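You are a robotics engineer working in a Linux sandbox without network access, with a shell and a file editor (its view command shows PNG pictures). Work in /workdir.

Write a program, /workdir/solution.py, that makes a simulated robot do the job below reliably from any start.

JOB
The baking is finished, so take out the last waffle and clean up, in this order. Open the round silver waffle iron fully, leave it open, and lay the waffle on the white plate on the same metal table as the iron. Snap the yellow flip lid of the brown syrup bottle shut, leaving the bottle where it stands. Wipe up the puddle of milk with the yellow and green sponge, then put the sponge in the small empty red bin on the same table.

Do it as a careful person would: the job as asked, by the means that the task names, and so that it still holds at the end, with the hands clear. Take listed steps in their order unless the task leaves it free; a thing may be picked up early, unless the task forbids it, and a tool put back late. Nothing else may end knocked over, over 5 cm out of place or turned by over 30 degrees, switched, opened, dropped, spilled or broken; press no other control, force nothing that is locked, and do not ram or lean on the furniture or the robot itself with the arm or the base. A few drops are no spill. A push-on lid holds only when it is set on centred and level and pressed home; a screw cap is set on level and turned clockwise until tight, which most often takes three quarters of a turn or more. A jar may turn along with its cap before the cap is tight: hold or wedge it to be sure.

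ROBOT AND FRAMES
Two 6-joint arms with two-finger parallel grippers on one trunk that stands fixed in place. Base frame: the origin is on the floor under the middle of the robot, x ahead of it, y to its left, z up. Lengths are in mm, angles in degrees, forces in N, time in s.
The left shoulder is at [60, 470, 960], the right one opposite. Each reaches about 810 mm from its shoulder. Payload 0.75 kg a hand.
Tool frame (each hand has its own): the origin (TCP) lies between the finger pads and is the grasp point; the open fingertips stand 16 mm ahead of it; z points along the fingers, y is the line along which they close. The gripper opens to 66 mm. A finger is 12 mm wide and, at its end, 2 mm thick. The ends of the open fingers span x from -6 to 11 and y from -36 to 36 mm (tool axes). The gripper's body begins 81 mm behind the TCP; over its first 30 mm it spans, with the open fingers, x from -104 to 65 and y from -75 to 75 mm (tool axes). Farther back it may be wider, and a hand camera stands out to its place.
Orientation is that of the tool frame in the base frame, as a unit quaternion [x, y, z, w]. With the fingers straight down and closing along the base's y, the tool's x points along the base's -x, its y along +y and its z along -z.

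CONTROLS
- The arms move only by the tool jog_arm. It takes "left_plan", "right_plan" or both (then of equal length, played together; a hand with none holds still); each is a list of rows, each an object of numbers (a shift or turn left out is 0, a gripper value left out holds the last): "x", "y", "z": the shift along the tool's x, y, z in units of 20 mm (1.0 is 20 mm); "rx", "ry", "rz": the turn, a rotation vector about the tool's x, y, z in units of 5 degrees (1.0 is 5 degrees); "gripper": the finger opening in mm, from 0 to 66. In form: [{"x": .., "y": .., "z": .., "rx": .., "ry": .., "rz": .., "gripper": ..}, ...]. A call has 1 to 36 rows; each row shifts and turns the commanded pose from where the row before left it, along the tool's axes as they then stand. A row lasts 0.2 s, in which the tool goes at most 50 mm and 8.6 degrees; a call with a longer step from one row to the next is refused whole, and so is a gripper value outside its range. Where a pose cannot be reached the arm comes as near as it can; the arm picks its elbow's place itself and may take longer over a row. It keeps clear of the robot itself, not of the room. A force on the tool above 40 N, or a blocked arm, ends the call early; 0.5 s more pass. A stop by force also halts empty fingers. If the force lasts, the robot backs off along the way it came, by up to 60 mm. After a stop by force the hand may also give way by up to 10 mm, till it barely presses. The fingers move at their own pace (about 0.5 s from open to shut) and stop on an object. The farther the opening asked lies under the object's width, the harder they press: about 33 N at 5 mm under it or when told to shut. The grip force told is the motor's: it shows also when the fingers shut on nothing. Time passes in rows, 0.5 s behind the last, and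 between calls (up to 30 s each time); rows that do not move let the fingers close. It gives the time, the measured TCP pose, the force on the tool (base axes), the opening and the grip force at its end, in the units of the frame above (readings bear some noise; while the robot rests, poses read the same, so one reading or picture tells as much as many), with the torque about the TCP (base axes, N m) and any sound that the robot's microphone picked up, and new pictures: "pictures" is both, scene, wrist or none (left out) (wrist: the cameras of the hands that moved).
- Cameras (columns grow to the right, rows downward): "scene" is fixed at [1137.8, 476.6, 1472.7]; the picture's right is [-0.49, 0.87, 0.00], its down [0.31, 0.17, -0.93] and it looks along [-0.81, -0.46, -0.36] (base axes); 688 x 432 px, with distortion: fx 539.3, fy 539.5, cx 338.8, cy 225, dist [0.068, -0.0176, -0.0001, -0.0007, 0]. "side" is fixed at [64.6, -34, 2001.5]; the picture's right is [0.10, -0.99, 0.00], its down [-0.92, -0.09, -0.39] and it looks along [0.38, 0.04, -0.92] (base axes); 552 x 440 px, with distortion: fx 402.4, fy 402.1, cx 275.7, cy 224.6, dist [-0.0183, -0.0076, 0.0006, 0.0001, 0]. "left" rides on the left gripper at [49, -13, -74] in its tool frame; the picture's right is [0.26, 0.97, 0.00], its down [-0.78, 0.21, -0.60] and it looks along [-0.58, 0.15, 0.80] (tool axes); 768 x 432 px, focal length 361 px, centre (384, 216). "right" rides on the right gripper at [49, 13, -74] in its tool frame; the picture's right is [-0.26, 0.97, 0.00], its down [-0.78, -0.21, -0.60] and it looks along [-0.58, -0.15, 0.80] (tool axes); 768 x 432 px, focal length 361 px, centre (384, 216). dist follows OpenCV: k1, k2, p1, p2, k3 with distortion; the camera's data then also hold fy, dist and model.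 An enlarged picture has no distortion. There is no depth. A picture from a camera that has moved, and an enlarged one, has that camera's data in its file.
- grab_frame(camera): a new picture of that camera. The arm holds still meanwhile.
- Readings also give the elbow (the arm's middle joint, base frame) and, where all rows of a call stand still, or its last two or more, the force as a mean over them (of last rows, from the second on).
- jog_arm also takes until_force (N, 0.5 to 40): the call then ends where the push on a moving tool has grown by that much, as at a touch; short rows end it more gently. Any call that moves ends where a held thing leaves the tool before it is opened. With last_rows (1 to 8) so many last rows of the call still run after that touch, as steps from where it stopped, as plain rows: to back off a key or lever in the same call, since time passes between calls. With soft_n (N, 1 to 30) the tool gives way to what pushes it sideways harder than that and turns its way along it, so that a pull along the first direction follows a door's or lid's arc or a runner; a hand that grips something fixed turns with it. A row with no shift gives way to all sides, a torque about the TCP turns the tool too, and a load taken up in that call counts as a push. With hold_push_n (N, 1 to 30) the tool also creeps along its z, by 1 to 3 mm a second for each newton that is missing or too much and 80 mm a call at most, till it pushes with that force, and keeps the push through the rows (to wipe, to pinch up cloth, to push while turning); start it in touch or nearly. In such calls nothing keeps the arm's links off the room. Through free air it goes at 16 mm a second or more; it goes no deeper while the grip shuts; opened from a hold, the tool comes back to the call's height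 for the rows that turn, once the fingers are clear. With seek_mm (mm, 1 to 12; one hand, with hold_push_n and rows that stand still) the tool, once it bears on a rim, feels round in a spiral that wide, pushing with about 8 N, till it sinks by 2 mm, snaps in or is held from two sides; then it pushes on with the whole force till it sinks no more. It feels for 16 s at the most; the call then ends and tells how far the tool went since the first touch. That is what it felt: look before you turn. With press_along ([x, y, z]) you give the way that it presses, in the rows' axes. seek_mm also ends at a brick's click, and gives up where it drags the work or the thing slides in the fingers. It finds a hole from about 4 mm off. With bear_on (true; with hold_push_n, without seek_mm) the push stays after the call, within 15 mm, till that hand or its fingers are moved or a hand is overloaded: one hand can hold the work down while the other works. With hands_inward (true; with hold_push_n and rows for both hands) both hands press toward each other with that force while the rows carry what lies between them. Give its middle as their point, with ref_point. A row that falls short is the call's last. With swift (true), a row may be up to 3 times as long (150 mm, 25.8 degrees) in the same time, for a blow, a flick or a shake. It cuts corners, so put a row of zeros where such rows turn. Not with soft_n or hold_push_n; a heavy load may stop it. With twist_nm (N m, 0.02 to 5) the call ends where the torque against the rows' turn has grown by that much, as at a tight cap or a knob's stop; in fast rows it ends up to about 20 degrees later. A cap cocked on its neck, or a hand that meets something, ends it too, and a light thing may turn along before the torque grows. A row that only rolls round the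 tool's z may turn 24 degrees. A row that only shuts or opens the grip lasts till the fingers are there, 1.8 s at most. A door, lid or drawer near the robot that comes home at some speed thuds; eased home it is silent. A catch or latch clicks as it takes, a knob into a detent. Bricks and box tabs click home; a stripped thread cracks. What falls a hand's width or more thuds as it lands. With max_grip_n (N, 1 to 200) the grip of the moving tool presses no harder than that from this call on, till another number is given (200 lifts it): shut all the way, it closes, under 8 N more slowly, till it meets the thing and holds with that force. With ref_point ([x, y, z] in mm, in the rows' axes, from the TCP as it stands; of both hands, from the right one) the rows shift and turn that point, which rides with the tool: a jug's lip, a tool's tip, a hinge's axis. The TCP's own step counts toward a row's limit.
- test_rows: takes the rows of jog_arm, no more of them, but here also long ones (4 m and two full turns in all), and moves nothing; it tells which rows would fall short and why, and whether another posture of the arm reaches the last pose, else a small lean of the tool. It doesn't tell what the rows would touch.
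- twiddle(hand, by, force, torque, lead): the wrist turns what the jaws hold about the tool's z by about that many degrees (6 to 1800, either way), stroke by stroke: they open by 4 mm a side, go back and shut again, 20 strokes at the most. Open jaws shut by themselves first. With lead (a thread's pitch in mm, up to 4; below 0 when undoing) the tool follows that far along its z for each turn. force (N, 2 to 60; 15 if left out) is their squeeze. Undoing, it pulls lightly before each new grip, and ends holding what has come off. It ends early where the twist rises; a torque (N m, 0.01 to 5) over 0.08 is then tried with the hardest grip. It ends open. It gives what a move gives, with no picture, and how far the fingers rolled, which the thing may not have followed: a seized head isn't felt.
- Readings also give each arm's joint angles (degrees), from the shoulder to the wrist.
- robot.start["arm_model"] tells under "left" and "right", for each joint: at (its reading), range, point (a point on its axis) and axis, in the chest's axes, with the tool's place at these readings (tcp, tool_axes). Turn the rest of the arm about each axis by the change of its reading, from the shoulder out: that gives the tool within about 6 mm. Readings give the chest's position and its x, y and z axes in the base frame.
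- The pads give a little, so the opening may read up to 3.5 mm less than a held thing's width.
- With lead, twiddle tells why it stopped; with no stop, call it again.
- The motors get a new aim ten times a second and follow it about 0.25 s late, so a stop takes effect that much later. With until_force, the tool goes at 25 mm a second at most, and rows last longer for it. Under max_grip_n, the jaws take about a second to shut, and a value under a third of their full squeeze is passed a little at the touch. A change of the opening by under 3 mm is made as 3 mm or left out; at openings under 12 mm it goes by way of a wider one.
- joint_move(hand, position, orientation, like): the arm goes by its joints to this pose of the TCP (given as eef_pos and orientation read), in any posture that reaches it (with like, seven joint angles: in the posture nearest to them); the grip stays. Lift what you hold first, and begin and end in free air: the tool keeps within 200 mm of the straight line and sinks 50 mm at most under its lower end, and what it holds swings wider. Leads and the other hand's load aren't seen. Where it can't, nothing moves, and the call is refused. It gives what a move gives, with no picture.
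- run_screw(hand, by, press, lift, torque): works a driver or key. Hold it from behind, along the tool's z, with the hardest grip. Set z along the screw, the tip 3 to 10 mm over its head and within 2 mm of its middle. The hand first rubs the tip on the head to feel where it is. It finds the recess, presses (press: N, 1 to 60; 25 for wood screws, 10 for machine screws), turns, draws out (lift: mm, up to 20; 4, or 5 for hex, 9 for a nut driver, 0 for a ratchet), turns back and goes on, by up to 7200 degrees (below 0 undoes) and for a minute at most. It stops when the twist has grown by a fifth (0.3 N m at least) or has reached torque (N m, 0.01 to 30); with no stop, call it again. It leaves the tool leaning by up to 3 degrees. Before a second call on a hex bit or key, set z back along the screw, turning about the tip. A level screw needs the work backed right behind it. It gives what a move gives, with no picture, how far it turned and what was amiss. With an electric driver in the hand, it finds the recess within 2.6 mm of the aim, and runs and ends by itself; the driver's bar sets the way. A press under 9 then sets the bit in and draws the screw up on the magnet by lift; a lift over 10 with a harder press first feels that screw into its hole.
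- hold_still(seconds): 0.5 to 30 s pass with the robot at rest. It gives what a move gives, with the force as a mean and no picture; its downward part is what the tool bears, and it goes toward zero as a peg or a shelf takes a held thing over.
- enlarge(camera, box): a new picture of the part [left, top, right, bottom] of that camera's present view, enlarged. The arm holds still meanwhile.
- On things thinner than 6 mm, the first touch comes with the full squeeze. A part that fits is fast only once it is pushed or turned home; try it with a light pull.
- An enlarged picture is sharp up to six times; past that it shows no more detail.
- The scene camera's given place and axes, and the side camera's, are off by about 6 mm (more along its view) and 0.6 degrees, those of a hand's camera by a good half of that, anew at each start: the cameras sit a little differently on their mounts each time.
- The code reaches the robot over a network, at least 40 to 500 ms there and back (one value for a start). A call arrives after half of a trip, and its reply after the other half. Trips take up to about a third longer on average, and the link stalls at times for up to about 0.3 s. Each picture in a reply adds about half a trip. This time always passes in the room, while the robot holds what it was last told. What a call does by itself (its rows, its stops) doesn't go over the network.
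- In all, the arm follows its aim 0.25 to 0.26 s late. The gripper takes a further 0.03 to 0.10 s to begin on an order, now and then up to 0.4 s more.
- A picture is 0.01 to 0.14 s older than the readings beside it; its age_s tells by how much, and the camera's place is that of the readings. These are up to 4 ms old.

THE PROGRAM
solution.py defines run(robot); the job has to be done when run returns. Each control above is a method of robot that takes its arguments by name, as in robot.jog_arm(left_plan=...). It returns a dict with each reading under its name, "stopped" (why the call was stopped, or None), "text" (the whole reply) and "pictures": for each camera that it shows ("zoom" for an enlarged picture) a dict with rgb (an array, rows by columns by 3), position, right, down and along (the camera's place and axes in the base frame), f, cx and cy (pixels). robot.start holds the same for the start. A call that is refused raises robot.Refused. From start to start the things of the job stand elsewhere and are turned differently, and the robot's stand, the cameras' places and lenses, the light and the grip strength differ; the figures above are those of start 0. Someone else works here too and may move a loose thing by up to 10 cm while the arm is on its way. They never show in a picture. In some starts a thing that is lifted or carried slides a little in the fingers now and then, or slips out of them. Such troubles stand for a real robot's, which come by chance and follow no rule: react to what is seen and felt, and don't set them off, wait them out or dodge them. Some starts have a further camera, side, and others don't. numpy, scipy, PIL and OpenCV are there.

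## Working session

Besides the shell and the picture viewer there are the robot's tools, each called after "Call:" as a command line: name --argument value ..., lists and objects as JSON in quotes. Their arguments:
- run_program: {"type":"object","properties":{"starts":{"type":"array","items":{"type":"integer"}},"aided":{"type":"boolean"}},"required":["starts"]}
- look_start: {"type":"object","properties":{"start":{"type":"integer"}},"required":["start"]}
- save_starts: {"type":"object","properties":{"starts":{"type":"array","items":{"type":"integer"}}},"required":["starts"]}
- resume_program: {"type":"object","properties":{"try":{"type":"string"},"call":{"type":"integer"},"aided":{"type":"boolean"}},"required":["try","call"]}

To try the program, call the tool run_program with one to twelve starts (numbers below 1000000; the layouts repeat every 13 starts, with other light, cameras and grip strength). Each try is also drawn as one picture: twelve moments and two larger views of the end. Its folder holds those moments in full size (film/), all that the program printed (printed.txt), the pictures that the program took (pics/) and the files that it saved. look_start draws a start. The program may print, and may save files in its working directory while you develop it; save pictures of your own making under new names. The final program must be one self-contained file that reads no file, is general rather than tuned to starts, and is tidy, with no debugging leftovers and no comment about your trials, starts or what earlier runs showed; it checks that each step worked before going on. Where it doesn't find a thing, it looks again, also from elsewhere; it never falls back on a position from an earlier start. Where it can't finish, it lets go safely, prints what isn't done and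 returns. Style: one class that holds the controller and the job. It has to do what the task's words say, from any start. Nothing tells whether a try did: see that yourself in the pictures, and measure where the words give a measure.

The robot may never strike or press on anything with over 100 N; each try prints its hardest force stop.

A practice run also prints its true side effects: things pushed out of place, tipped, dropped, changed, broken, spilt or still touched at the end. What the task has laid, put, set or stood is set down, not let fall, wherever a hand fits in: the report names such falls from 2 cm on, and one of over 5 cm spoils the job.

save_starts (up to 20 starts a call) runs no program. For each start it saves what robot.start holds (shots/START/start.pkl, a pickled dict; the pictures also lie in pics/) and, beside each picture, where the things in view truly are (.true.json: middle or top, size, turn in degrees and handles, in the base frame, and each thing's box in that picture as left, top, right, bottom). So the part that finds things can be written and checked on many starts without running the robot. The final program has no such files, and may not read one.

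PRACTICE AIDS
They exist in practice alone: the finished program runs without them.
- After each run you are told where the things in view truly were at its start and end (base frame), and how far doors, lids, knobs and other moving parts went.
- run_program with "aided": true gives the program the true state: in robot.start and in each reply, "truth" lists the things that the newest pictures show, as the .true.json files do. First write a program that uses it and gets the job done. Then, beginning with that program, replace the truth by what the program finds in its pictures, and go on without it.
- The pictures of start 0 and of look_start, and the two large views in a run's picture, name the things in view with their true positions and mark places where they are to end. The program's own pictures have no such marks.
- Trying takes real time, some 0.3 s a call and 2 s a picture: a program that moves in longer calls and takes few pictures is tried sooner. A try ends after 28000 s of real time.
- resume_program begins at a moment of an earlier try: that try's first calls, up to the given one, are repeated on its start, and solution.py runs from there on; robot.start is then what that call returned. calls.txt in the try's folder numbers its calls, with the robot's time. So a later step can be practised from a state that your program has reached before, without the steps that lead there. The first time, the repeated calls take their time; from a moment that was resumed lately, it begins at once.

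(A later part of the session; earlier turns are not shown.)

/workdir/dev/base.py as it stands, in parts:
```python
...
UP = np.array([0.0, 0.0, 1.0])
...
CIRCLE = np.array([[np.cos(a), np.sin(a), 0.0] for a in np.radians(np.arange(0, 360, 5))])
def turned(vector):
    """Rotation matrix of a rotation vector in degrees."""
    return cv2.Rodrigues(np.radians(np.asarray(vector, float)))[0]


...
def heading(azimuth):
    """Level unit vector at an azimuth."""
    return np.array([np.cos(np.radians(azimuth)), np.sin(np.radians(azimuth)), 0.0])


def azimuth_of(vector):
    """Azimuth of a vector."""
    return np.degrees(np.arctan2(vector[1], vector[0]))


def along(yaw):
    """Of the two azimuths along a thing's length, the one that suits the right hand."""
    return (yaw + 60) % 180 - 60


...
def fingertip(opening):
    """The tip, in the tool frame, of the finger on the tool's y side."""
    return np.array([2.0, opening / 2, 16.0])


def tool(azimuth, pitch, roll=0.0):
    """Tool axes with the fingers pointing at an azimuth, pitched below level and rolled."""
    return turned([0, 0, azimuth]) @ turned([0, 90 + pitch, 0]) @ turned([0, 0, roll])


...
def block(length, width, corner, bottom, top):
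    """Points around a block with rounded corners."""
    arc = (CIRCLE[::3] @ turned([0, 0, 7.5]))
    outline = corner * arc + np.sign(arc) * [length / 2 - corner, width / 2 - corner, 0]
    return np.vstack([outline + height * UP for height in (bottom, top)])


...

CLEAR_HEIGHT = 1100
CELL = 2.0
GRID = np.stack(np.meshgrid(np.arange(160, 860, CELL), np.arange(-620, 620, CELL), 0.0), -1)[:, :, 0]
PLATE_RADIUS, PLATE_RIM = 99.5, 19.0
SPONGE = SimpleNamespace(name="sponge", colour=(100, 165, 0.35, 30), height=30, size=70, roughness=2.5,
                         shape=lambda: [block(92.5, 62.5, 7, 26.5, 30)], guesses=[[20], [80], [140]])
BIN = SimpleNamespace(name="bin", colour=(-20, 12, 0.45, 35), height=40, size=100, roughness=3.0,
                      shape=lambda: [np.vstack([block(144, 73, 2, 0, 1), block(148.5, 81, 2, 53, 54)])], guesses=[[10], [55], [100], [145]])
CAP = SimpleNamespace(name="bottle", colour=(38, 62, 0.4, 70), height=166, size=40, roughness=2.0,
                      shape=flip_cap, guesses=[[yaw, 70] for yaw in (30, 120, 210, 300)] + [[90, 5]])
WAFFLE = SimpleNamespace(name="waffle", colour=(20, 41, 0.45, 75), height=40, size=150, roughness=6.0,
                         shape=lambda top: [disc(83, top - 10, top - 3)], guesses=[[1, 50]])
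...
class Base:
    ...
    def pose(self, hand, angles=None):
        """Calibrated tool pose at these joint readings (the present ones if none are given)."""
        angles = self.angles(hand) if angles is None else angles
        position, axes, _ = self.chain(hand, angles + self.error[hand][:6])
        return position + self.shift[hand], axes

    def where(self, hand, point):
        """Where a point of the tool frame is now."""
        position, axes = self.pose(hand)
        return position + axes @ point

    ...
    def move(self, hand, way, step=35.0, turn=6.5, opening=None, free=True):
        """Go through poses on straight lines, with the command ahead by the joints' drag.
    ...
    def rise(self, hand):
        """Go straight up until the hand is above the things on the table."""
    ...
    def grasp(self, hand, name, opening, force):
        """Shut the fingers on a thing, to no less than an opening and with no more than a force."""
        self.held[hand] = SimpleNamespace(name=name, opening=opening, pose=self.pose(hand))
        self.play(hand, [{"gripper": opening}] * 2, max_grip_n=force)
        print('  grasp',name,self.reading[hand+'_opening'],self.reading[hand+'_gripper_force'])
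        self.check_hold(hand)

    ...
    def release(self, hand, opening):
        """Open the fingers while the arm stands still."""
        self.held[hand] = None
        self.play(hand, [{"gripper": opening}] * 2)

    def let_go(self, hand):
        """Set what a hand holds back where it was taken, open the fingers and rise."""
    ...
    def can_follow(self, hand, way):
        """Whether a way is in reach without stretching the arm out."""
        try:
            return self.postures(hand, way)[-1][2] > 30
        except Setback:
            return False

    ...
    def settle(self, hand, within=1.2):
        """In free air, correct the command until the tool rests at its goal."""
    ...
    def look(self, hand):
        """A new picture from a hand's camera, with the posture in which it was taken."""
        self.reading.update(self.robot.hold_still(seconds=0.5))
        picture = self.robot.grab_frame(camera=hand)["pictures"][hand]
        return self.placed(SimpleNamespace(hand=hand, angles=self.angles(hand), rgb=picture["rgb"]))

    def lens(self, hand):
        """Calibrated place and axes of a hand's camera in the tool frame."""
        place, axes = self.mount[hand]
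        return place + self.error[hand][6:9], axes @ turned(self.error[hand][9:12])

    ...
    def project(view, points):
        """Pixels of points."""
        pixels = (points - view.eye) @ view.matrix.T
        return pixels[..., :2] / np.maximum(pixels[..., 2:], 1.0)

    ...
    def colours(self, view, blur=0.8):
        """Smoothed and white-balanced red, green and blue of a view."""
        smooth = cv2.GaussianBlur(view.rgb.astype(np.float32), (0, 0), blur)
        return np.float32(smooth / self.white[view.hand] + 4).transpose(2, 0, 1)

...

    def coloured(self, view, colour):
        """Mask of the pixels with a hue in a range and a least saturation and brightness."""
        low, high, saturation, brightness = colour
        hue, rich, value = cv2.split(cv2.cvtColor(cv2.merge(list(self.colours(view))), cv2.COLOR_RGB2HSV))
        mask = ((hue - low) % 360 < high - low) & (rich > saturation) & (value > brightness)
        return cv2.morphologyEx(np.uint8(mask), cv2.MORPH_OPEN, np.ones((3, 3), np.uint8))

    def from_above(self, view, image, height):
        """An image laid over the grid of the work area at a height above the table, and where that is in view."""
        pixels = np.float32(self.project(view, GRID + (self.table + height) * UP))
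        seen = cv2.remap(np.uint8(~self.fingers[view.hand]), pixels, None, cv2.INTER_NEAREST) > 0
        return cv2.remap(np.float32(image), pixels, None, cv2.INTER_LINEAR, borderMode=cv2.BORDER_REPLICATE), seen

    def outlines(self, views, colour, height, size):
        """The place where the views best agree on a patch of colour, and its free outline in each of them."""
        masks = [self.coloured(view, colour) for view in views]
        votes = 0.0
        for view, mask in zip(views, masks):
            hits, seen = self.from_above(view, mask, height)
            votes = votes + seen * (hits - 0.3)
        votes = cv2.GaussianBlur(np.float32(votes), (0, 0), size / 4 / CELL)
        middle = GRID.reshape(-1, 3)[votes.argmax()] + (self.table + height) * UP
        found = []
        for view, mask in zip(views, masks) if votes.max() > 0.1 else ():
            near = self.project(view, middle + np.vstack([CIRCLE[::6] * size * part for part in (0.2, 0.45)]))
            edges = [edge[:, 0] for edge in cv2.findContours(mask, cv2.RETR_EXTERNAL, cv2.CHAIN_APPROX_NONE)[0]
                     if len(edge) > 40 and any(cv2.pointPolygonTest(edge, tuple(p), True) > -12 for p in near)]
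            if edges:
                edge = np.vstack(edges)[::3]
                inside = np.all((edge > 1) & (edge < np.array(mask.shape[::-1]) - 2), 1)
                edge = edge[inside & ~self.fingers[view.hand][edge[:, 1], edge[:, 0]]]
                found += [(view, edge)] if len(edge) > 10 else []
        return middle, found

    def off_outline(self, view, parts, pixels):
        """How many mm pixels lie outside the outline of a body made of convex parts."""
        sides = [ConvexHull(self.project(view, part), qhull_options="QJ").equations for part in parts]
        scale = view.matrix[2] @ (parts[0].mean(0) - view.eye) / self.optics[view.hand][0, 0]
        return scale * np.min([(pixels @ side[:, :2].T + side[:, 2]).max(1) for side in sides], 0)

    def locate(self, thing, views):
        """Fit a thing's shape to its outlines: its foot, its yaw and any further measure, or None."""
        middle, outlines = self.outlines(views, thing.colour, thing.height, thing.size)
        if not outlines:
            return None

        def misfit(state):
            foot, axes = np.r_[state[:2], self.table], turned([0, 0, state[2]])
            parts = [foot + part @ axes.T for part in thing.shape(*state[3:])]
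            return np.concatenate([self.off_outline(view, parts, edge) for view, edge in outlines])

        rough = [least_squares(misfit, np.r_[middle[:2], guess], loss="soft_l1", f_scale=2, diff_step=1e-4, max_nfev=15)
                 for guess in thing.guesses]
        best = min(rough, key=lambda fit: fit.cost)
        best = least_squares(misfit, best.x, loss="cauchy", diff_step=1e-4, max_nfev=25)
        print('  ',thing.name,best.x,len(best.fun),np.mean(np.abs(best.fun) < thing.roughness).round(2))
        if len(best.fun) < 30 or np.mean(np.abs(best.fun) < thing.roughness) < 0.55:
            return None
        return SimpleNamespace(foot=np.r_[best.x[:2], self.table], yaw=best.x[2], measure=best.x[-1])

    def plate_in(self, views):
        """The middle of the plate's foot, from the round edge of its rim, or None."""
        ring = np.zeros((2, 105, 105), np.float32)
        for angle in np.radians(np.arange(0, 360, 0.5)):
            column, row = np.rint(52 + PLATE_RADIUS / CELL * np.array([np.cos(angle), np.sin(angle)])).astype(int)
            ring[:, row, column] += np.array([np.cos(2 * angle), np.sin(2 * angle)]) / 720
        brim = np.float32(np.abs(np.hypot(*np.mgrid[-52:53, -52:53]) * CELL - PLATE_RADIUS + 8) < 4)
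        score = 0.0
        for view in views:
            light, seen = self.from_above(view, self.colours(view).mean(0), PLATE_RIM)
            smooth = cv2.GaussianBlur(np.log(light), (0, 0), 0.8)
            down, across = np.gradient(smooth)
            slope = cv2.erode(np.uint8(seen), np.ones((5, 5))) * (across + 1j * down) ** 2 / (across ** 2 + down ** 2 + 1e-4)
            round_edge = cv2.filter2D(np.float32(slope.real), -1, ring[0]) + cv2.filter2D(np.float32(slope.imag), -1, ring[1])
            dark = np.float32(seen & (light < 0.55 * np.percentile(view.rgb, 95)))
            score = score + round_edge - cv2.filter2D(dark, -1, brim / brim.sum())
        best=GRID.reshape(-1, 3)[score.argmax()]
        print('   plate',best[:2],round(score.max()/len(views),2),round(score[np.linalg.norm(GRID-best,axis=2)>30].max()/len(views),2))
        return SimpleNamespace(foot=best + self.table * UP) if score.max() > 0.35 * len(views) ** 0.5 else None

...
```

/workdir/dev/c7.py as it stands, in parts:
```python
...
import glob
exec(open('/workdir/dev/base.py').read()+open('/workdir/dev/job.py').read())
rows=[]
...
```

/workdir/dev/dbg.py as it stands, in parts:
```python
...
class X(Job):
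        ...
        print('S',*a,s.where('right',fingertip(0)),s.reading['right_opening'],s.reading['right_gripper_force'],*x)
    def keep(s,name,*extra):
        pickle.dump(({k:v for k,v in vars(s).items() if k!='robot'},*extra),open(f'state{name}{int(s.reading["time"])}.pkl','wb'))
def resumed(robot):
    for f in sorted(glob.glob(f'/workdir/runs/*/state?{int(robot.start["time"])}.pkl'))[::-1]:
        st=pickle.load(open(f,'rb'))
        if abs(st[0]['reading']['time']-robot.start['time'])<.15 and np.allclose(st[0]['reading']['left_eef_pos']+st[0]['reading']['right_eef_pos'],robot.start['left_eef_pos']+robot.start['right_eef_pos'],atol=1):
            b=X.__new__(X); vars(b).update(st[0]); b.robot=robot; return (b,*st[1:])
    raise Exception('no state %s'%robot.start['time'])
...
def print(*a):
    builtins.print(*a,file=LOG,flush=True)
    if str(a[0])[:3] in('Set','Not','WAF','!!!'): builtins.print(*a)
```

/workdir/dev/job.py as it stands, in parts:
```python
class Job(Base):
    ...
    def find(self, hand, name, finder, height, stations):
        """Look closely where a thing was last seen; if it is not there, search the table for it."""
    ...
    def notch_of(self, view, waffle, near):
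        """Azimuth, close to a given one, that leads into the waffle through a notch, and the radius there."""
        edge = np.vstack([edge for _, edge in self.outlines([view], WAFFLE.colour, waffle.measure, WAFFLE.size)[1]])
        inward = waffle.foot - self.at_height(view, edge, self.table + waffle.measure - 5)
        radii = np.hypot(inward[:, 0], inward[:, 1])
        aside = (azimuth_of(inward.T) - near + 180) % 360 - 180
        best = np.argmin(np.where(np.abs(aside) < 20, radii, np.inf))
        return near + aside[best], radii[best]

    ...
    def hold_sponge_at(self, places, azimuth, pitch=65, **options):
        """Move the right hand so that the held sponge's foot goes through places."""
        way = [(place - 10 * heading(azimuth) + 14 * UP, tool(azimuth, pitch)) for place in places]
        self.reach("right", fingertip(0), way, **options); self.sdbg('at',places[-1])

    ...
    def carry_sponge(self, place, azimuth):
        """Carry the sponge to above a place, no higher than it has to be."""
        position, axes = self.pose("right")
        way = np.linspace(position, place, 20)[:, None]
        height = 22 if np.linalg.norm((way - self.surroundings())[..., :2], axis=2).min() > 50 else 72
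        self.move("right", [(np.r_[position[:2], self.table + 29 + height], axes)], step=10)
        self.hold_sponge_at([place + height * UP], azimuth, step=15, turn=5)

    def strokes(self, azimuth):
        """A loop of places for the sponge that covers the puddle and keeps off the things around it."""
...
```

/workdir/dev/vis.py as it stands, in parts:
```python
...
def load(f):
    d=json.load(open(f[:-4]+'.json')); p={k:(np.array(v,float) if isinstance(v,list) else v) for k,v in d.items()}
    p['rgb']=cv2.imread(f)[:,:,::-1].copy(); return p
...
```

View /workdir/view/a.png

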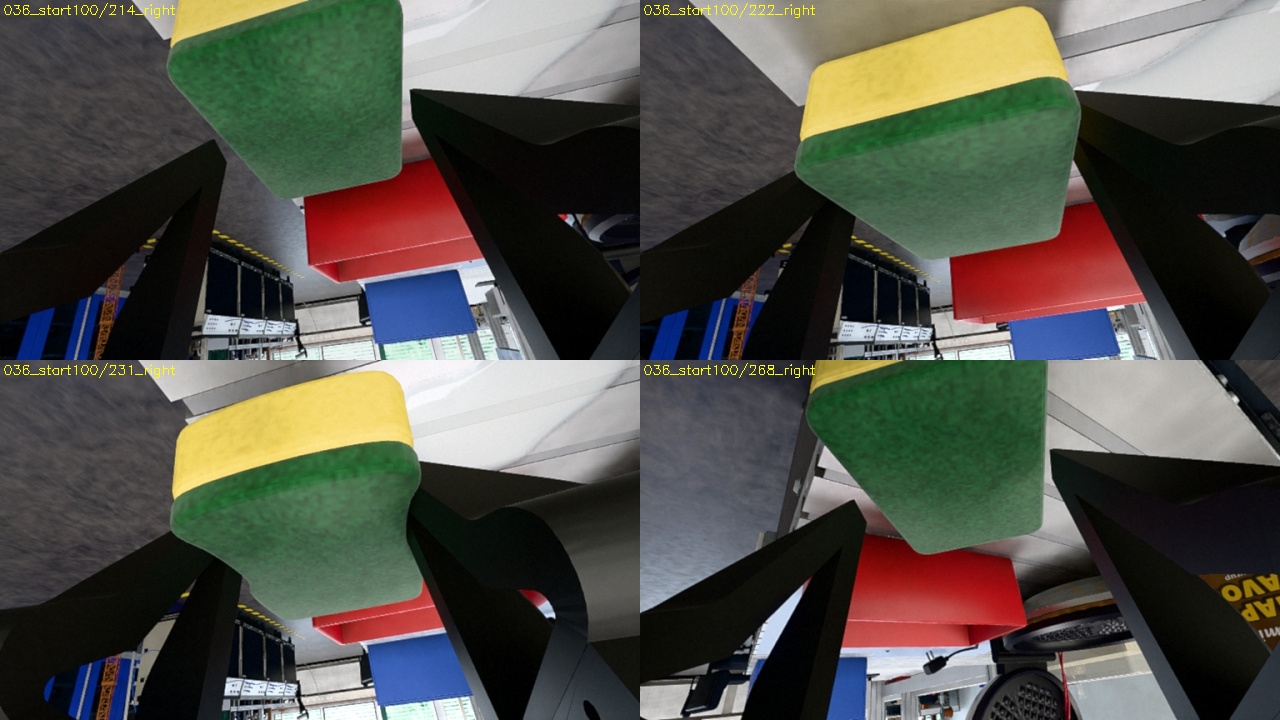

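```bash
cd /workdir
python3 - <<'E'
s=open('dev/base.py').read()
a=s.index('SPONGE = SimpleNamespace'); b=s.index('BIN = SimpleNamespace')
s=s[:a]+'''SPONGE = SimpleNamespace(name="sponge", colours=[(90, 165, 0.17, 30), (40, 90, 0.42, 50)], height=20, size=75, roughness=2.5,
                         shape=tilted_sponge, guesses=[[yaw, *lie, 1] for yaw in (20, 80, 140) for lie in ((16, 1), (31, 89))])
'''+s[b:]
s=s.replace('colour=(-20, 12, 0.45, 35)','colours=[(-20, 12, 0.45, 35)]').replace('colour=(38, 62, 0.4, 70)','colours=[(38, 62, 0.4, 70)]').replace('colour=(20, 41, 0.45, 75)','colours=[(20, 41, 0.45, 75)]')
s=s.replace('''CLEAR_HEIGHT = 1100
''','''def tilted_sponge(height, roll, pitch):
    """The sponge with its middle at a height, rolled about its length and pitched."""
    body = np.vstack([block(92.5, 62.5, 7, -14, 14), block(88.5, 58.5, 5, -16, 16)])
    return [height * UP + body @ (turned([0, pitch, 0]) @ turned([roll, 0, 0])).T]


CLEAR_HEIGHT = 1100
''')
s=s.replace('''    def coloured(self, view, colour):
        """Mask of the pixels with a hue in a range and a least saturation and brightness."""
        low, high, saturation, brightness = colour
        hue, rich, value = cv2.split(cv2.cvtColor(cv2.merge(list(self.colours(view))), cv2.COLOR_RGB2HSV))
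        mask = ((hue - low) % 360 < high - low) & (rich > saturation) & (value > brightness)
        return cv2.morphologyEx(np.uint8(mask), cv2.MORPH_OPEN, np.ones((3, 3), np.uint8))
''','''    def coloured(self, view, colours):
        """Mask of the pixels of some colours, each a range of hue with a least saturation and brightness."""
        hue, rich, value = cv2.split(cv2.cvtColor(cv2.merge(list(self.colours(view))), cv2.COLOR_RGB2HSV))
        masks = [((hue - low) % 360 < high - low) & (rich > saturation) & (value > brightness)
                 for low, high, saturation, brightness in colours]
        return cv2.morphologyEx(np.uint8(np.any(masks, 0)), cv2.MORPH_OPEN, np.ones((3, 3), np.uint8))
''')
a=s.index('    def outlines('); b=s.index('    def off_outline(')
s=s[:a]+'''    def likely_place(self, thing, views):
        """The point at which the views best agree on a patch of a thing's colours."""
        votes = 0.0
        for view in views:
            hits, seen = self.from_above(view, self.coloured(view, thing.colours), thing.height)
            votes = votes + seen * (hits - 0.3)
        votes = cv2.GaussianBlur(np.float32(votes), (0, 0), thing.size / 4 / CELL)
        return GRID.reshape(-1, 3)[votes.argmax()] + (self.table + thing.height) * UP

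    def outline(self, thing, view, middle):
        """Pixels on the free outline of the patches of a thing's colours around a point."""
        mask = self.coloured(view, thing.colours)
        near = self.project(view, middle + np.vstack([CIRCLE[::6] * thing.size * part for part in (0.2, 0.45)]))
        edges = [edge[:, 0] for edge in cv2.findContours(mask, cv2.RETR_EXTERNAL, cv2.CHAIN_APPROX_NONE)[0]
                 if len(edge) > 40 and any(cv2.pointPolygonTest(edge, tuple(p), True) > -12 for p in near)]
        edge = np.vstack(edges + [np.zeros((0, 2), int)])[::3]
        inside = np.all((edge > 1) & (edge < np.array(mask.shape[::-1]) - 2), 1)
        return edge[inside & ~self.fingers[view.hand][edge[:, 1], edge[:, 0]]]

'''+s[b:]
a=s.index('    def locate('); b=s.index('    def plate_in(')
s=s[:a]+'''    def locate(self, thing, views, middle=None, guesses=None):
        """Fit a thing's shape to its outlines: its foot, its yaw and its further measures, or None."""
        middle = self.likely_place(thing, views) if middle is None else middle
        outlines = [(view, self.outline(thing, view, middle)) for view in views]
        outlines = [(view, edge) for view, edge in outlines if len(edge) > 10]
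        if sum(len(edge) for _, edge in outlines) < 30:
            return None

        def misfit(state):
            foot, axes = np.r_[state[:2], self.table], turned([0, 0, state[2]])
            parts = [foot + part @ axes.T for part in thing.shape(*state[3:])]
            return np.concatenate([self.off_outline(view, parts, edge) for view, edge in outlines])

        rough = [least_squares(misfit, np.r_[middle[:2], guess], loss="soft_l1", f_scale=2, diff_step=1e-4, max_nfev=15)
                 for guess in guesses or thing.guesses]
        best = min(rough, key=lambda fit: fit.cost)
        best = least_squares(misfit, best.x, loss="cauchy", diff_step=1e-4, max_nfev=25)
        print('  ',thing.name,best.x,len(best.fun),np.mean(np.abs(best.fun) < thing.roughness).round(2),np.median(np.abs(best.fun)).round(2))
        if np.mean(np.abs(best.fun) < thing.roughness) < 0.55:
            return None
        return SimpleNamespace(foot=np.r_[best.x[:2], self.table], yaw=best.x[2], measures=best.x[3:])

'''+s[b:]
open('dev/base.py','w').write(s)
s=open('dev/job.py').read()
s=s.replace('np.vstack([edge for _, edge in self.outlines([view], WAFFLE.colour, waffle.measure, WAFFLE.size)[1]])','self.outline(WAFFLE, view, waffle.foot + waffle.measure * UP)')
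s=s.replace('.measure ','.measures[0] ').replace('.measure,','.measures[0],')
open('dev/job.py','w').write(s)
s=open('dev/dbg.py').read()
s=s.replace('''    def keep(''','''    def look(s,hand):
        v=Job.look(s,hand); pickle.dump(v,open(f'view{s.reading["time"]:07.1f}.pkl','wb')); return v
    def keep(''')
open('dev/dbg.py','w').write(s)
E
grep -n "measure\b" dev/job.py
cat > dev/e12.py <<'E'
def rel(s,tag,mid,az):
    p=s.locate(SPONGE,[s.look('right')],mid,[[az,mid[2]-s.table,1,1]])
    T=s.T('right').get('sponge',{})
    if not p: print(tag,'none',T.get('centre'),T.get('top_z'),s.reading['right_opening'],s.reading['right_gripper_force']); return None
    pos,ax=s.pose('right'); tip=s.where('right',fingertip(0)); az=azimuth_of(ax[:,1])-90
    yaw=az+(p.yaw-az+90)%180-90
    d=tip-p.foot
    print(tag,s.reading['time'],'side %.1f along %.1f over top %.1f yaw %.1f'%(d@heading(yaw+90),d@heading(yaw),d[2]-p.measures[0]-16,yaw-az),tip,T.get('centre'),T.get('top_z'),s.reading['right_opening'],s.reading['right_gripper_force'])
    return p.foot+(p.measures[0]-16)*UP,yaw,d@heading(yaw+90)
def inhand(s,tag,depth):
    pos,ax=s.pose('right'); az=azimuth_of(ax[:,1])-90
    rel(s,tag,s.where('right',fingertip(0))+10*heading(az)+(16-depth)*UP,az)
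def take(s,depth,squeeze):
    sp = s.find("right", SPONGE.name, partial(s.locate, SPONGE), SPONGE.height, [(280, 0, 85),(280, 70, 85)])
    foot,az=sp.foot,along(sp.yaw)
    s.hold_sponge_at([foot+70*UP],az,opening=66,step=20)
    for i in range(5):
        s.hold_sponge_at([foot+23*UP],az,step=8); s.settle('right',0.7)
        foot,az,e=rel(s,'above',foot+16*UP,az)
        if abs(e)<0.6: break
    s.hold_sponge_at([foot+10*UP],az,step=4,free=False); rel(s,'half',foot+16*UP,az)
    s.hold_sponge_at([foot+(depth-14)*UP],az,step=4,free=False); rel(s,'down',foot+16*UP,az)
    s.grasp('right','sponge',squeeze,12)
    s.hold_sponge_at([foot+22*UP],az,step=6); inhand(s,'lift',depth)
    return foot,az
def past(s,tag):
    V=[]
    place, facing = s.lens('right'); target=s.puddle.mean(0)
    s.rise('right')
    for d,az,pitch,px in ((300,30,88,(110,100)),(300,80,88,(110,100)),(300,60,88,(620,50))):
        ray=np.linalg.inv(s.optics['right'])@[*px,1]; sight=place+d*facing@ray/np.linalg.norm(ray)
        ax=tool(az,pitch); way=[(target-ax@sight,ax)]
        print('past',way[0][0],s.can_follow('right',way))
        if s.can_follow('right',way) and way[0][0][2]>1000: s.move('right',way); V.append(s.look('right'))
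    s.keep('D',V,s.puddle,tag)
def run(robot):
    s,=resumed(robot); s.sdbg=lambda *a:0
    for depth,squeeze,ny in ((12,48,45),(12,48,90),(12,48,-30),(12,48,0)):
      try:
        print('---',depth,squeeze)
        home,yaw=take(s,depth,squeeze)
        if ny==0:
          az=90; loop=s.strokes(az); start=(loop[0]+loop[1])/2
          s.carry_sponge(start,az)
          s.hold_sponge_at(np.array([start]+loop[1:]+[loop[0],loop[3]])-(5+14-depth)*UP,az,step=7,free=False); inhand(s,'wipe',depth)
          s.hold_sponge_at(np.array(loop[4:]+loop[::-1]+[start])-(5+14-depth)*UP,az,step=7,free=False); inhand(s,'wipe',depth)
        s.carry_sponge(home,ny); inhand(s,'carried',depth)
        s.hold_sponge_at([home+(depth-14)*UP],ny,step=4,free=False); s.release('right',66); s.rise('right')
      except Setback as e:
        print('Setback',e); s.let_go('right')
E
dev/mk e12
```

```text
(no output)
```

Call:
resume_program --try "034_start100" --call 169 --aided true

```text
start 100: the program ran to its end; ended at 529 s after 193 calls; force stops 0; side effects: none; picture: runs/037_start100/film.png
truly, at the start (base frame, mm): waffle iron lid middle [480.0, -100.0, 925.0], turned to -0.0 degrees (shut 0.0, open 100.0); side plate middle [423.0, 150.0, 860.0], turned 163.0 degrees; maple flavour bottle flip lid middle [340.0, -164.0, 1037.0], turned to 70.0 degrees (shut 0.0, open 150.0); sponge middle [370.0, -360.0, 866.0]; red bin top [502.0, -316.0, 854.0], turned -177.0 degrees; maple flavour bottle middle [340.0, -180.0, 933.0], turned 0.0 degrees; small bin middle [502.0, -316.0, 878.0], turned -177.0 degrees
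truly, at the end (base frame, mm): waffle iron lid middle [647.0, -100.0, 1028.0], turned to 100.0 degrees (shut 0.0, open 100.0); waffle middle [420.0, 146.0, 866.0]; side plate middle [424.0, 148.0, 860.0], turned 164.0 degrees; maple flavour bottle flip lid middle [340.0, -180.0, 1021.0], turned to -0.0 degrees (shut 0.0, open 150.0); sponge middle [360.0, -389.0, 866.0]; red bin top [502.0, -316.0, 854.0], turned -177.0 degrees; maple flavour bottle middle [340.0, -180.0, 933.0], turned 0.0 degrees; small bin middle [502.0, -316.0, 878.0], turned -177.0 degrees; waffle iron middle [485.0, -100.0, 876.0], turned -90.0 degrees
truly, parts that move: waffle iron lid turns from 0 (shut) to 100 (open) degrees: -0 at the start, -0 to 100 on the way, 100 at the end; maple flavour bottle flip lid turns from 0 (shut) to 150 (open) degrees: 70 at the start, -0 to 70 on the way, -0 at the end
```

```bash
cd /workdir && cat runs/037*/log.txt | cut -c1-170
```

```text
--- 12 48
   sponge [ 363.1 -363.6   -0.4   15.4    2.5    0.9] 243 0.88 0.49
   sponge [ 371.  -363.9   -0.3   17.3    0.5   10.1] 217 0.74 0.53
above 287.6 side -2.4 along -20.1 over top 3.3 yaw 0.5 [ 350.9 -366.1  887.8] [370.0, -360.0, 866.0] 882.0 66.0 0.0
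   sponge [ 361.  -363.6   -1.2   16.7    0.     1.8] 189 0.99 0.12
above 295.9 side 0.0 along -0.1 over top 4.7 yaw -0.8 [ 360.9 -363.5  888.5] [370.0, -360.0, 866.0] 882.0 66.0 0.1
   sponge [ 363.2 -363.6   -1.    25.8   -0.    16.6] 357 0.73 0.74
half 299.8 side 0.4 along -14.3 over top -17.2 yaw -0.1 [ 348.9 -363.   875.8] [370.0, -360.0, 866.0] 882.0 66.0 0.0
   sponge [ 360.6 -363.    -1.3   15.5    0.7    2.2] 317 0.85 0.37
down 303.6 side -0.1 along -12.1 over top -19.2 yaw -0.5 [ 348.5 -362.8  863.4] [370.0, -360.0, 866.0] 882.0 66.0 0.0
  grasp sponge 48.3 5.1
   sponge [ 364.3 -364.    -0.4   33.6    2.4   -1. ] 381 0.66 1.21
lift 310.4 side 1.3 along -15.2 over top -12.9 yaw 1.1 [ 349.1 -362.6  887.8] [371.0, -359.0, 890.0] 907.0 48.3 4.4
   sponge [ 363.6 -360.7   46.7   33.     5.1    1.5] 369 0.8 1.03
carried 316.4 side 0.7 along -14.1 over top -13.5 yaw 2.0 [ 353.4 -370.4  886.7] [371.0, -357.0, 889.0] 906.0 48.3 4.8
--- 12 48
   sponge [ 361.7 -363.6   43.9   16.1   -0.3   -0.4] 353 0.75 0.48
   sponge [ 360.5 -364.    43.9   16.4    0.5    1.3] 194 1.0 0.1
above 345.6 side -0.7 along -8.9 over top 5.5 yaw -0.0 [ 354.5 -370.7  889.1] [370.0, -359.0, 866.0] 882.0 66.0 0.2
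   sponge [ 360.4 -364.3   43.8   16.5    0.3    1.4] 195 0.99 0.09
above 353.4 side 0.1 along -10.1 over top 4.9 yaw -0.1 [ 353.1 -371.2  888.5] [370.0, -359.0, 866.0] 882.0 66.0 0.1
   sponge [ 360.7 -364.2   43.9   16.2    0.9    1.9] 231 0.97 0.17
half 357.2 side -0.5 along -11.5 over top -9.0 yaw 0.5 [ 352.7 -372.5  874.4] [370.0, -359.0, 866.0] 882.0 66.0 0.2
   sponge [ 360.2 -364.4   44.3   14.8    0.9    4.6] 297 0.95 0.41
down 361.0 side -0.5 along -11.4 over top -19.6 yaw 1.0 [ 352.4 -372.8  862.4] [370.0, -359.0, 866.0] 882.0 66.0 0.1
  grasp sponge 48.3 5.1
   sponge [ 364.3 -363.2   44.8   31.2   -1.     1.9] 310 0.79 0.99
lift 367.4 side 1.5 along -15.6 over top -11.8 yaw 1.0 [ 352.2 -373.1  886.6] [370.0, -360.0, 890.0] 907.0 48.3 4.1
   sponge [ 359.1 -362.  -265.3   31.7    2.7    3.5] 318 0.79 1.03
carried 373.4 side -0.1 along -14.6 over top -12.8 yaw 4.4 [ 360.4 -376.6  886. ] [367.0, -359.0, 888.0] 906.0 48.3 4.2
--- 12 48
   sponge [ 359.3 -364.8   90.6   24.1   27.6    0.6] 380 0.69 1.61
   sponge [ 358.2 -365.5   90.6   16.6    0.6    1.2] 195 1.0 0.1
above 402.1 side -0.5 along -11.0 over top 4.0 yaw -0.3 [ 358.8 -376.4  887.7] [366.0, -361.0, 866.0] 882.0 66.0 0.1
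   sponge [ 358.4 -365.3 -269.4   16.1    1.2    1.4] 216 1.0 0.17
half 405.8 side 0.2 along -10.4 over top -9.6 yaw -0.0 [ 358.3 -375.7  873.7] [366.0, -361.0, 866.0] 882.0 66.0 0.1
   sponge [ 357.7 -365.9 -268.5   14.6    2.2    4.9] 302 0.94 0.54
down 409.5 side -0.3 along -10.3 over top -18.8 yaw 1.3 [ 358.3 -376.2  862.9] [366.0, -361.0, 866.0] 882.0 66.0 0.0
  grasp sponge 48.3 4.9
   sponge [ 356.1 -365.9 -264.3   32.7    4.7    2.9] 333 0.82 0.97
lift 416.0 side -0.8 along -12.0 over top -14.0 yaw 5.0 [ 358.1 -377.7  885.9] [365.0, -362.0, 888.0] 905.0 48.3 4.3
   sponge [ 362.9 -366.9  -21.3   46.3    7.1   13.8] 405 0.6 1.46
carried 424.9 side 0.9 along -15.6 over top -25.4 yaw 8.6 [ 348.7 -360.5  888. ] [367.0, -363.0, 890.0] 907.0 48.3 4.6
--- 12 48
   sponge [ 351.5 -371.   155.1   17.6    2.8   -0.7] 266 0.89 0.35
   sponge [ 358.8 -373.1  -24.    19.2    0.5   11.8] 211 0.7 0.52
above 454.4 side -2.9 along -18.9 over top 1.1 yaw 1.3 [ 340.4 -368.1  887.5] [360.0, -367.0, 866.0] 882.0 66.0 0.0
   sponge [ 351.6 -369.5  -24.8   16.7   -0.2    1.6] 190 0.98 0.1
above 459.7 side -0.6 along -2.4 over top 6.8 yaw -0.6 [ 349.2 -369.1  890.6] [360.0, -367.0, 866.0] 882.0 66.0 0.1
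   sponge [ 361.4 -374.   -23.8   15.9   -0.1    8.9] 220 0.76 0.53
above 468.1 side 0.4 along -20.5 over top 6.7 yaw 1.1 [ 342.8 -365.3  889.8] [360.0, -367.0, 866.0] 882.0 66.0 0.1
   sponge [ 354.6 -372.9  -23.    23.4    1.2   14.5] 215 0.75 0.38
half 472.0 side 1.3 along -2.5 over top -16.0 yaw 0.8 [ 352.8 -370.7  874.5] [360.0, -367.0, 866.0] 882.0 66.0 0.0
   sponge [ 352.9 -372.   -23.8   25.9    0.5   16.7] 383 0.77 0.58
down 475.7 side -0.5 along -1.6 over top -30.1 yaw 0.2 [ 351.2 -371.8  862.9] [359.0, -368.0, 866.0] 882.0 66.0 0.0
  grasp sponge 48.5 4.9
   sponge [ 354.9 -375.5  -17.8   43.4    8.1   13.5] 306 0.75 1.07
lift 482.3 side 2.9 along -4.3 over top -24.9 yaw 6.8 [ 351.7 -371.4  885.6] [360.0, -368.0, 889.0] 905.0 48.5 4.9
   sponge [ 373.5 -282.2   93.3   12.     6.7    4.8] 321 0.85 0.94
wipe 500.1 side -2.4 along 2.0 over top -20.2 yaw 3.6 [ 375.7 -280.1  859. ] [381.0, -276.0, 866.0] 882.0 48.5 5.4
   sponge [ 360.4 -313.5   93.5   12.2    5.     3.9] 328 0.84 0.98
wipe 511.8 side -1.6 along 1.4 over top -20.0 yaw 4.0 [ 361.9 -312.   859.3] [369.0, -308.0, 866.0] 882.0 48.5 5.1
   sponge [ 350.3 -374.2    2.3   44.5    2.5   17. ] 297 0.74 0.96
carried 519.9 side -0.2 along -2.2 over top -26.2 yaw 2.4 [ 348.1 -374.5  885.5] [356.0, -371.0, 888.0] 905.0 48.5 4.8
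```

```bash
cd /workdir && cat dev/off.py | head -30; cat > dev/o.py <<'E'
import sys,glob,pickle,os,builtins
import numpy as np,cv2
os.chdir('/tmp')
src=open('/workdir/dev/base.py').read()+open('/workdir/dev/job.py').read()
exec(src)
np.set_printoptions(precision=1,suppress=True,linewidth=200)
def state(pat):
    st=pickle.load(open(sorted(glob.glob('/workdir/runs/'+pat))[0],'rb')); b=Job.__new__(Job); vars(b).update(st[0]); return (b,*st[1:])
def view(run,t): return pickle.load(open(glob.glob(f'/workdir/runs/{run}*/view{t:07.1f}.pkl')[0],'rb'))
def show(ims,c=2,w=640):
    ims=[cv2.resize(i,(w,i.shape[0]*w//i.shape[1]),interpolation=cv2.INTER_AREA) for i in ims]
    while len(ims)%c: ims.append(ims[0]*0)
    cv2.imwrite('/workdir/view/a.png',np.vstack([np.hstack(ims[i:i+c]) for i in range(0,len(ims),c)])[...,::-1])
E
cat > /tmp/t.py <<'E'
exec(open('/workdir/dev/o.py').read())
s,=state('034_start100/stateS*')
ims=[]
for f in sorted(glob.glob('/workdir/runs/037*/view*.pkl')): print(f[-11:-4],end=' ')
fs=sorted(glob.glob('/workdir/runs/037*/view*.pkl'))
for i in (2,4,16,17):
    v=pickle.load(open(fs[i],'rb')); im=v.rgb.copy()
    for p in s.outline(SPONGE,v,np.array([361,-364,867.])): cv2.circle(im,tuple(map(int,p)),1,(255,0,255),-1)
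    ims.append(im)
show(ims)
E
python3 /tmp/t.py
```

```text
import pickle,sys,numpy as np
sys.path.insert(0,'/workdir/dev')
from types import SimpleNamespace
np.set_printoptions(precision=1,suppress=True,linewidth=200)
def fake(s=0): return SimpleNamespace(start=pickle.load(open(f'/workdir/shots/{s}/start.pkl','rb')))
def show(b,h,L):
    from base import tool,Setback
    q=b.goal[h]
    for p,a in L:
        R=tool(*a); p=np.array(p,float)
        c=p+R@[49,13 if h=='right' else -13,-74]; d=R@[-.58,-.15 if h=='right' else .15,.8]
        try: q=b.angles_for(h,p,R,q); print(p,a,q.round(0),'looks at',(c+d*(880-c[2])/d[2])[:2].round(0))
        except Setback as e: print(p,a,'XXX')
00270.6 00275.2 00287.6 00295.9 00299.8 00303.6 00310.4 00316.4 00329.1 00333.8 00345.6 00353.4 00357.2 00361.0 00367.4 00373.4 00386.2 00391.0 00402.1 00405.8 00409.5 00416.0 00424.9 00436.9 00441.6 00454.4 00459.7 00468.1 00472.0 00475.7 00482.3 00500.1 00511.8 00519.9 
```

View /workdir/view/a.png

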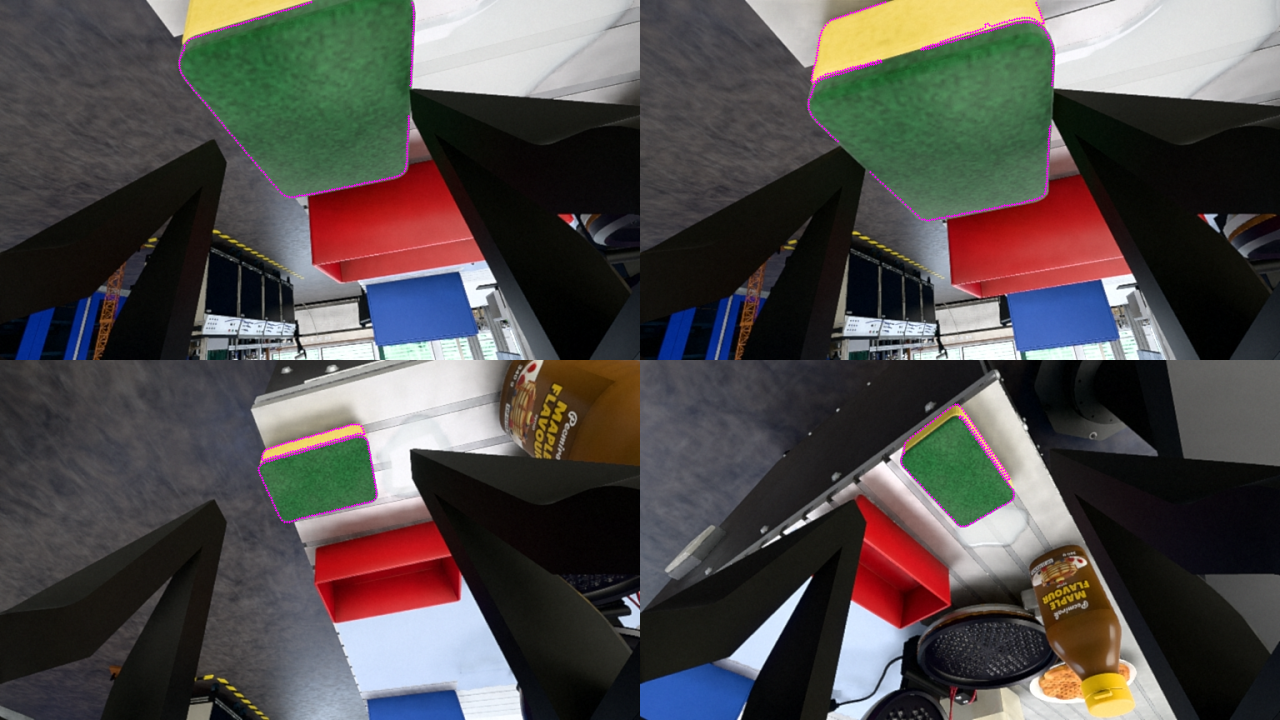

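```bash
cd /workdir && python3 - <<'E'
s=open('dev/base.py').read()
s=s.replace('''        return cv2.morphologyEx(np.uint8(np.any(masks, 0)), cv2.MORPH_OPEN, np.ones((3, 3), np.uint8))
''','''        mask = cv2.morphologyEx(np.uint8(np.any(masks, 0)), cv2.MORPH_OPEN, np.ones((3, 3)))
        return cv2.morphologyEx(mask, cv2.MORPH_CLOSE, np.ones((5, 5)))
''')
s=s.replace('(40, 90, 0.42, 50)]','(40, 90, 0.42, 50), (40, 90, 0.28, 215)]')
open('dev/base.py','w').write(s)
E
ls -la /tmp/cal.pkl; sed -n 1,15p dev/c6.py; cat > /tmp/t.py <<'E'
exec(open('/workdir/dev/o.py').read())
s,=state('034_start100/stateS*')
fs=sorted(glob.glob('/workdir/runs/037*/view*.pkl')); V=[pickle.load(open(f,'rb')) for f in fs]
for i in (0,8,16,23): s.locate(SPONGE,V[i:i+2])
for i,v in enumerate(V):
    if i in (0,1,8,9,16,17,23,24): continue
    pos,ax=s.pose('right',v.angles); az=azimuth_of(ax[:,1])-90; tip=pos+ax@fingertip(0)
    mid=tip+10*heading(az); held=i in (6,7,14,15,21,22,30,31,32,33); mid[2]=tip[2]+4 if held else s.table+16
    print(fs[i][-10:-4],'H' if held else ' ',mid-s.table*UP,round(az,1),end=''); s.locate(SPONGE,[v],mid,[[az,mid[2]-s.table,1,1]])
E
python3 /tmp/t.py
```

```text
-rw-r--r-- 1 agent agent 132640604 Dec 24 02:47 /tmp/cal.pkl
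from off import *
from base import *
import time
for s,y,b,VV in pickle.load(open('/tmp/cal.pkl','rb')):
    V=VV['right']; red,green=b.lamp_place(V,1),b.lamp_place(V,-1); b.table=(red+green)[2]/2-94.3; t=time.time()
    P=b.puddle_in(V[:5],[((red+green)/2+[66,0,0],150)]); print(s,(red+green)/2,P.mean(0),time.time()-t)
   sponge [ 361.4 -363.8  178.9   16.4    0.6    0.6] 249 1.0 0.39
   sponge [ 361.4 -363.7   44.3   16.6    2.1    0.1] 254 1.0 0.35
   sponge [ 357.1 -364.8   90.5   17.2    0.2    1.4] 248 1.0 0.33
   sponge [ 351.5 -370.6  -25.    16.7   -0.4    0.1] 271 1.0 0.31
0287.6   [ 360.9 -366.3   16. ] -0.8   sponge [ 360.7 -363.7   -1.1   16.8    0.     1.7] 186 0.99 0.12
0295.9   [ 370.9 -363.6   16. ] -0.4   sponge [ 360.9 -363.6   -1.1   16.7   -0.1    1.7] 188 1.0 0.11
0299.8   [ 358.9 -363.2   16. ] -0.9   sponge [ 360.5 -363.4   -1.1   16.3    0.1    1.7] 204 1.0 0.18
0303.6   [ 358.5 -363.    16. ] -0.8   sponge [ 360.5 -363.    -1.5   15.7    0.5    2.3] 253 1.0 0.23
0310.4 H [ 359.1 -362.9   40.6] -1.5   sponge [ 364.1 -363.8   -0.6   33.9    1.9   -1.2] 264 0.9 0.65
0316.4 H [ 360.5 -363.4   39.5] 44.6   sponge [ 363.  -360.5   47.4   33.5    5.     1.2] 298 0.82 0.95
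0345.6   [ 361.7 -363.7   16. ] 43.9   sponge [ 360.5 -364.    43.9   16.5    0.5    1.3] 192 1.0 0.11
0353.4   [ 360.3 -364.2   16. ] 43.9   sponge [ 360.4 -364.3   43.8   16.5    0.4    1.4] 193 1.0 0.09
0357.2   [ 360.  -365.7   16. ] 43.4   sponge [ 360.6 -364.2   43.8   16.3    0.7    1.8] 209 1.0 0.14
0361.0   [ 359.7 -365.9   16. ] 43.3   sponge [ 360.2 -364.5   44.3   15.1    0.9    4.3] 266 0.97 0.33
0367.4 H [ 359.4 -366.2   39.4] 43.8   sponge [ 362.  -363.    47.1   33.3    3.3    2.8] 301 0.83 0.93
0373.4 H [ 360.3 -366.6   38.9] -269.6   sponge [ 359.  -362.1 -265.2   32.1    3.3    3.1] 293 0.85 0.96
0402.1   [ 358.7 -366.4   16. ] -269.1   sponge [ 358.2 -365.5 -269.4   16.6    0.7    1.2] 195 1.0 0.11
0405.8   [ 358.2 -365.7   16. ] -269.4   sponge [ 358.4 -365.3 -269.4   16.1    1.1    1.4] 212 1.0 0.17
0409.5   [ 358.2 -366.2   16. ] -269.8   sponge [ 358.  -365.8 -269.2   15.     1.2    3.7] 271 0.97 0.37
0416.0 H [ 358.  -367.7   38.7] -269.4   sponge [ 356.8 -365.4 -265.3   32.3    2.1    1.8] 305 0.84 1.01
0424.9 H [ 357.4 -365.5   40.9] -29.9   sponge [ 359.4 -366.6  -27.6   35.6    0.4   -1.9] 286 0.82 0.93
0454.4   [ 349.4 -372.4   16. ] -25.3   sponge [ 351.3 -369.4  -24.7   16.5   -0.3    1.6] 179 1.0 0.11
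0459.7   [ 358.3 -373.2   16. ] -24.2   sponge [ 351.4 -369.4  -24.8   16.7   -0.3    1.5] 187 1.0 0.09
0468.1   [ 351.9 -369.5   16. ] -24.9   sponge [ 351.2 -369.3  -24.7   16.7   -0.3    1.7] 191 1.0 0.07
0472.0   [ 361.9 -374.7   16. ] -23.8   sponge [ 351.3 -369.4  -25.    16.3   -0.6    1.6] 187 1.0 0.11
0475.7   [ 360.4 -375.9   16. ] -24.0   sponge [ 263.2 -323.8  -34.2   41.1   48.3    7.3] 256 1.0 0.0
0482.3 H [ 360.8 -375.6   38.5] -24.6   sponge [ 314.5 -349.5  -42.3   33.9   25.8  -30.6] 288 0.69 1.71
0500.1 H [ 375.8 -270.1   11.8] 89.7   sponge [ 373.6 -282.1   93.    12.5    6.1    3.8] 283 0.84 0.95
0511.8 H [ 362.  -302.    12.2] 89.5   sponge [ 360.7 -313.3   92.9   12.7    4.3    2.9] 293 0.81 1.06
0519.9 H [ 358.1 -374.5   38.4] -0.1   sponge [ 348.  -374.3    1.1   35.7    0.8    3.3] 232 0.87 0.56
```

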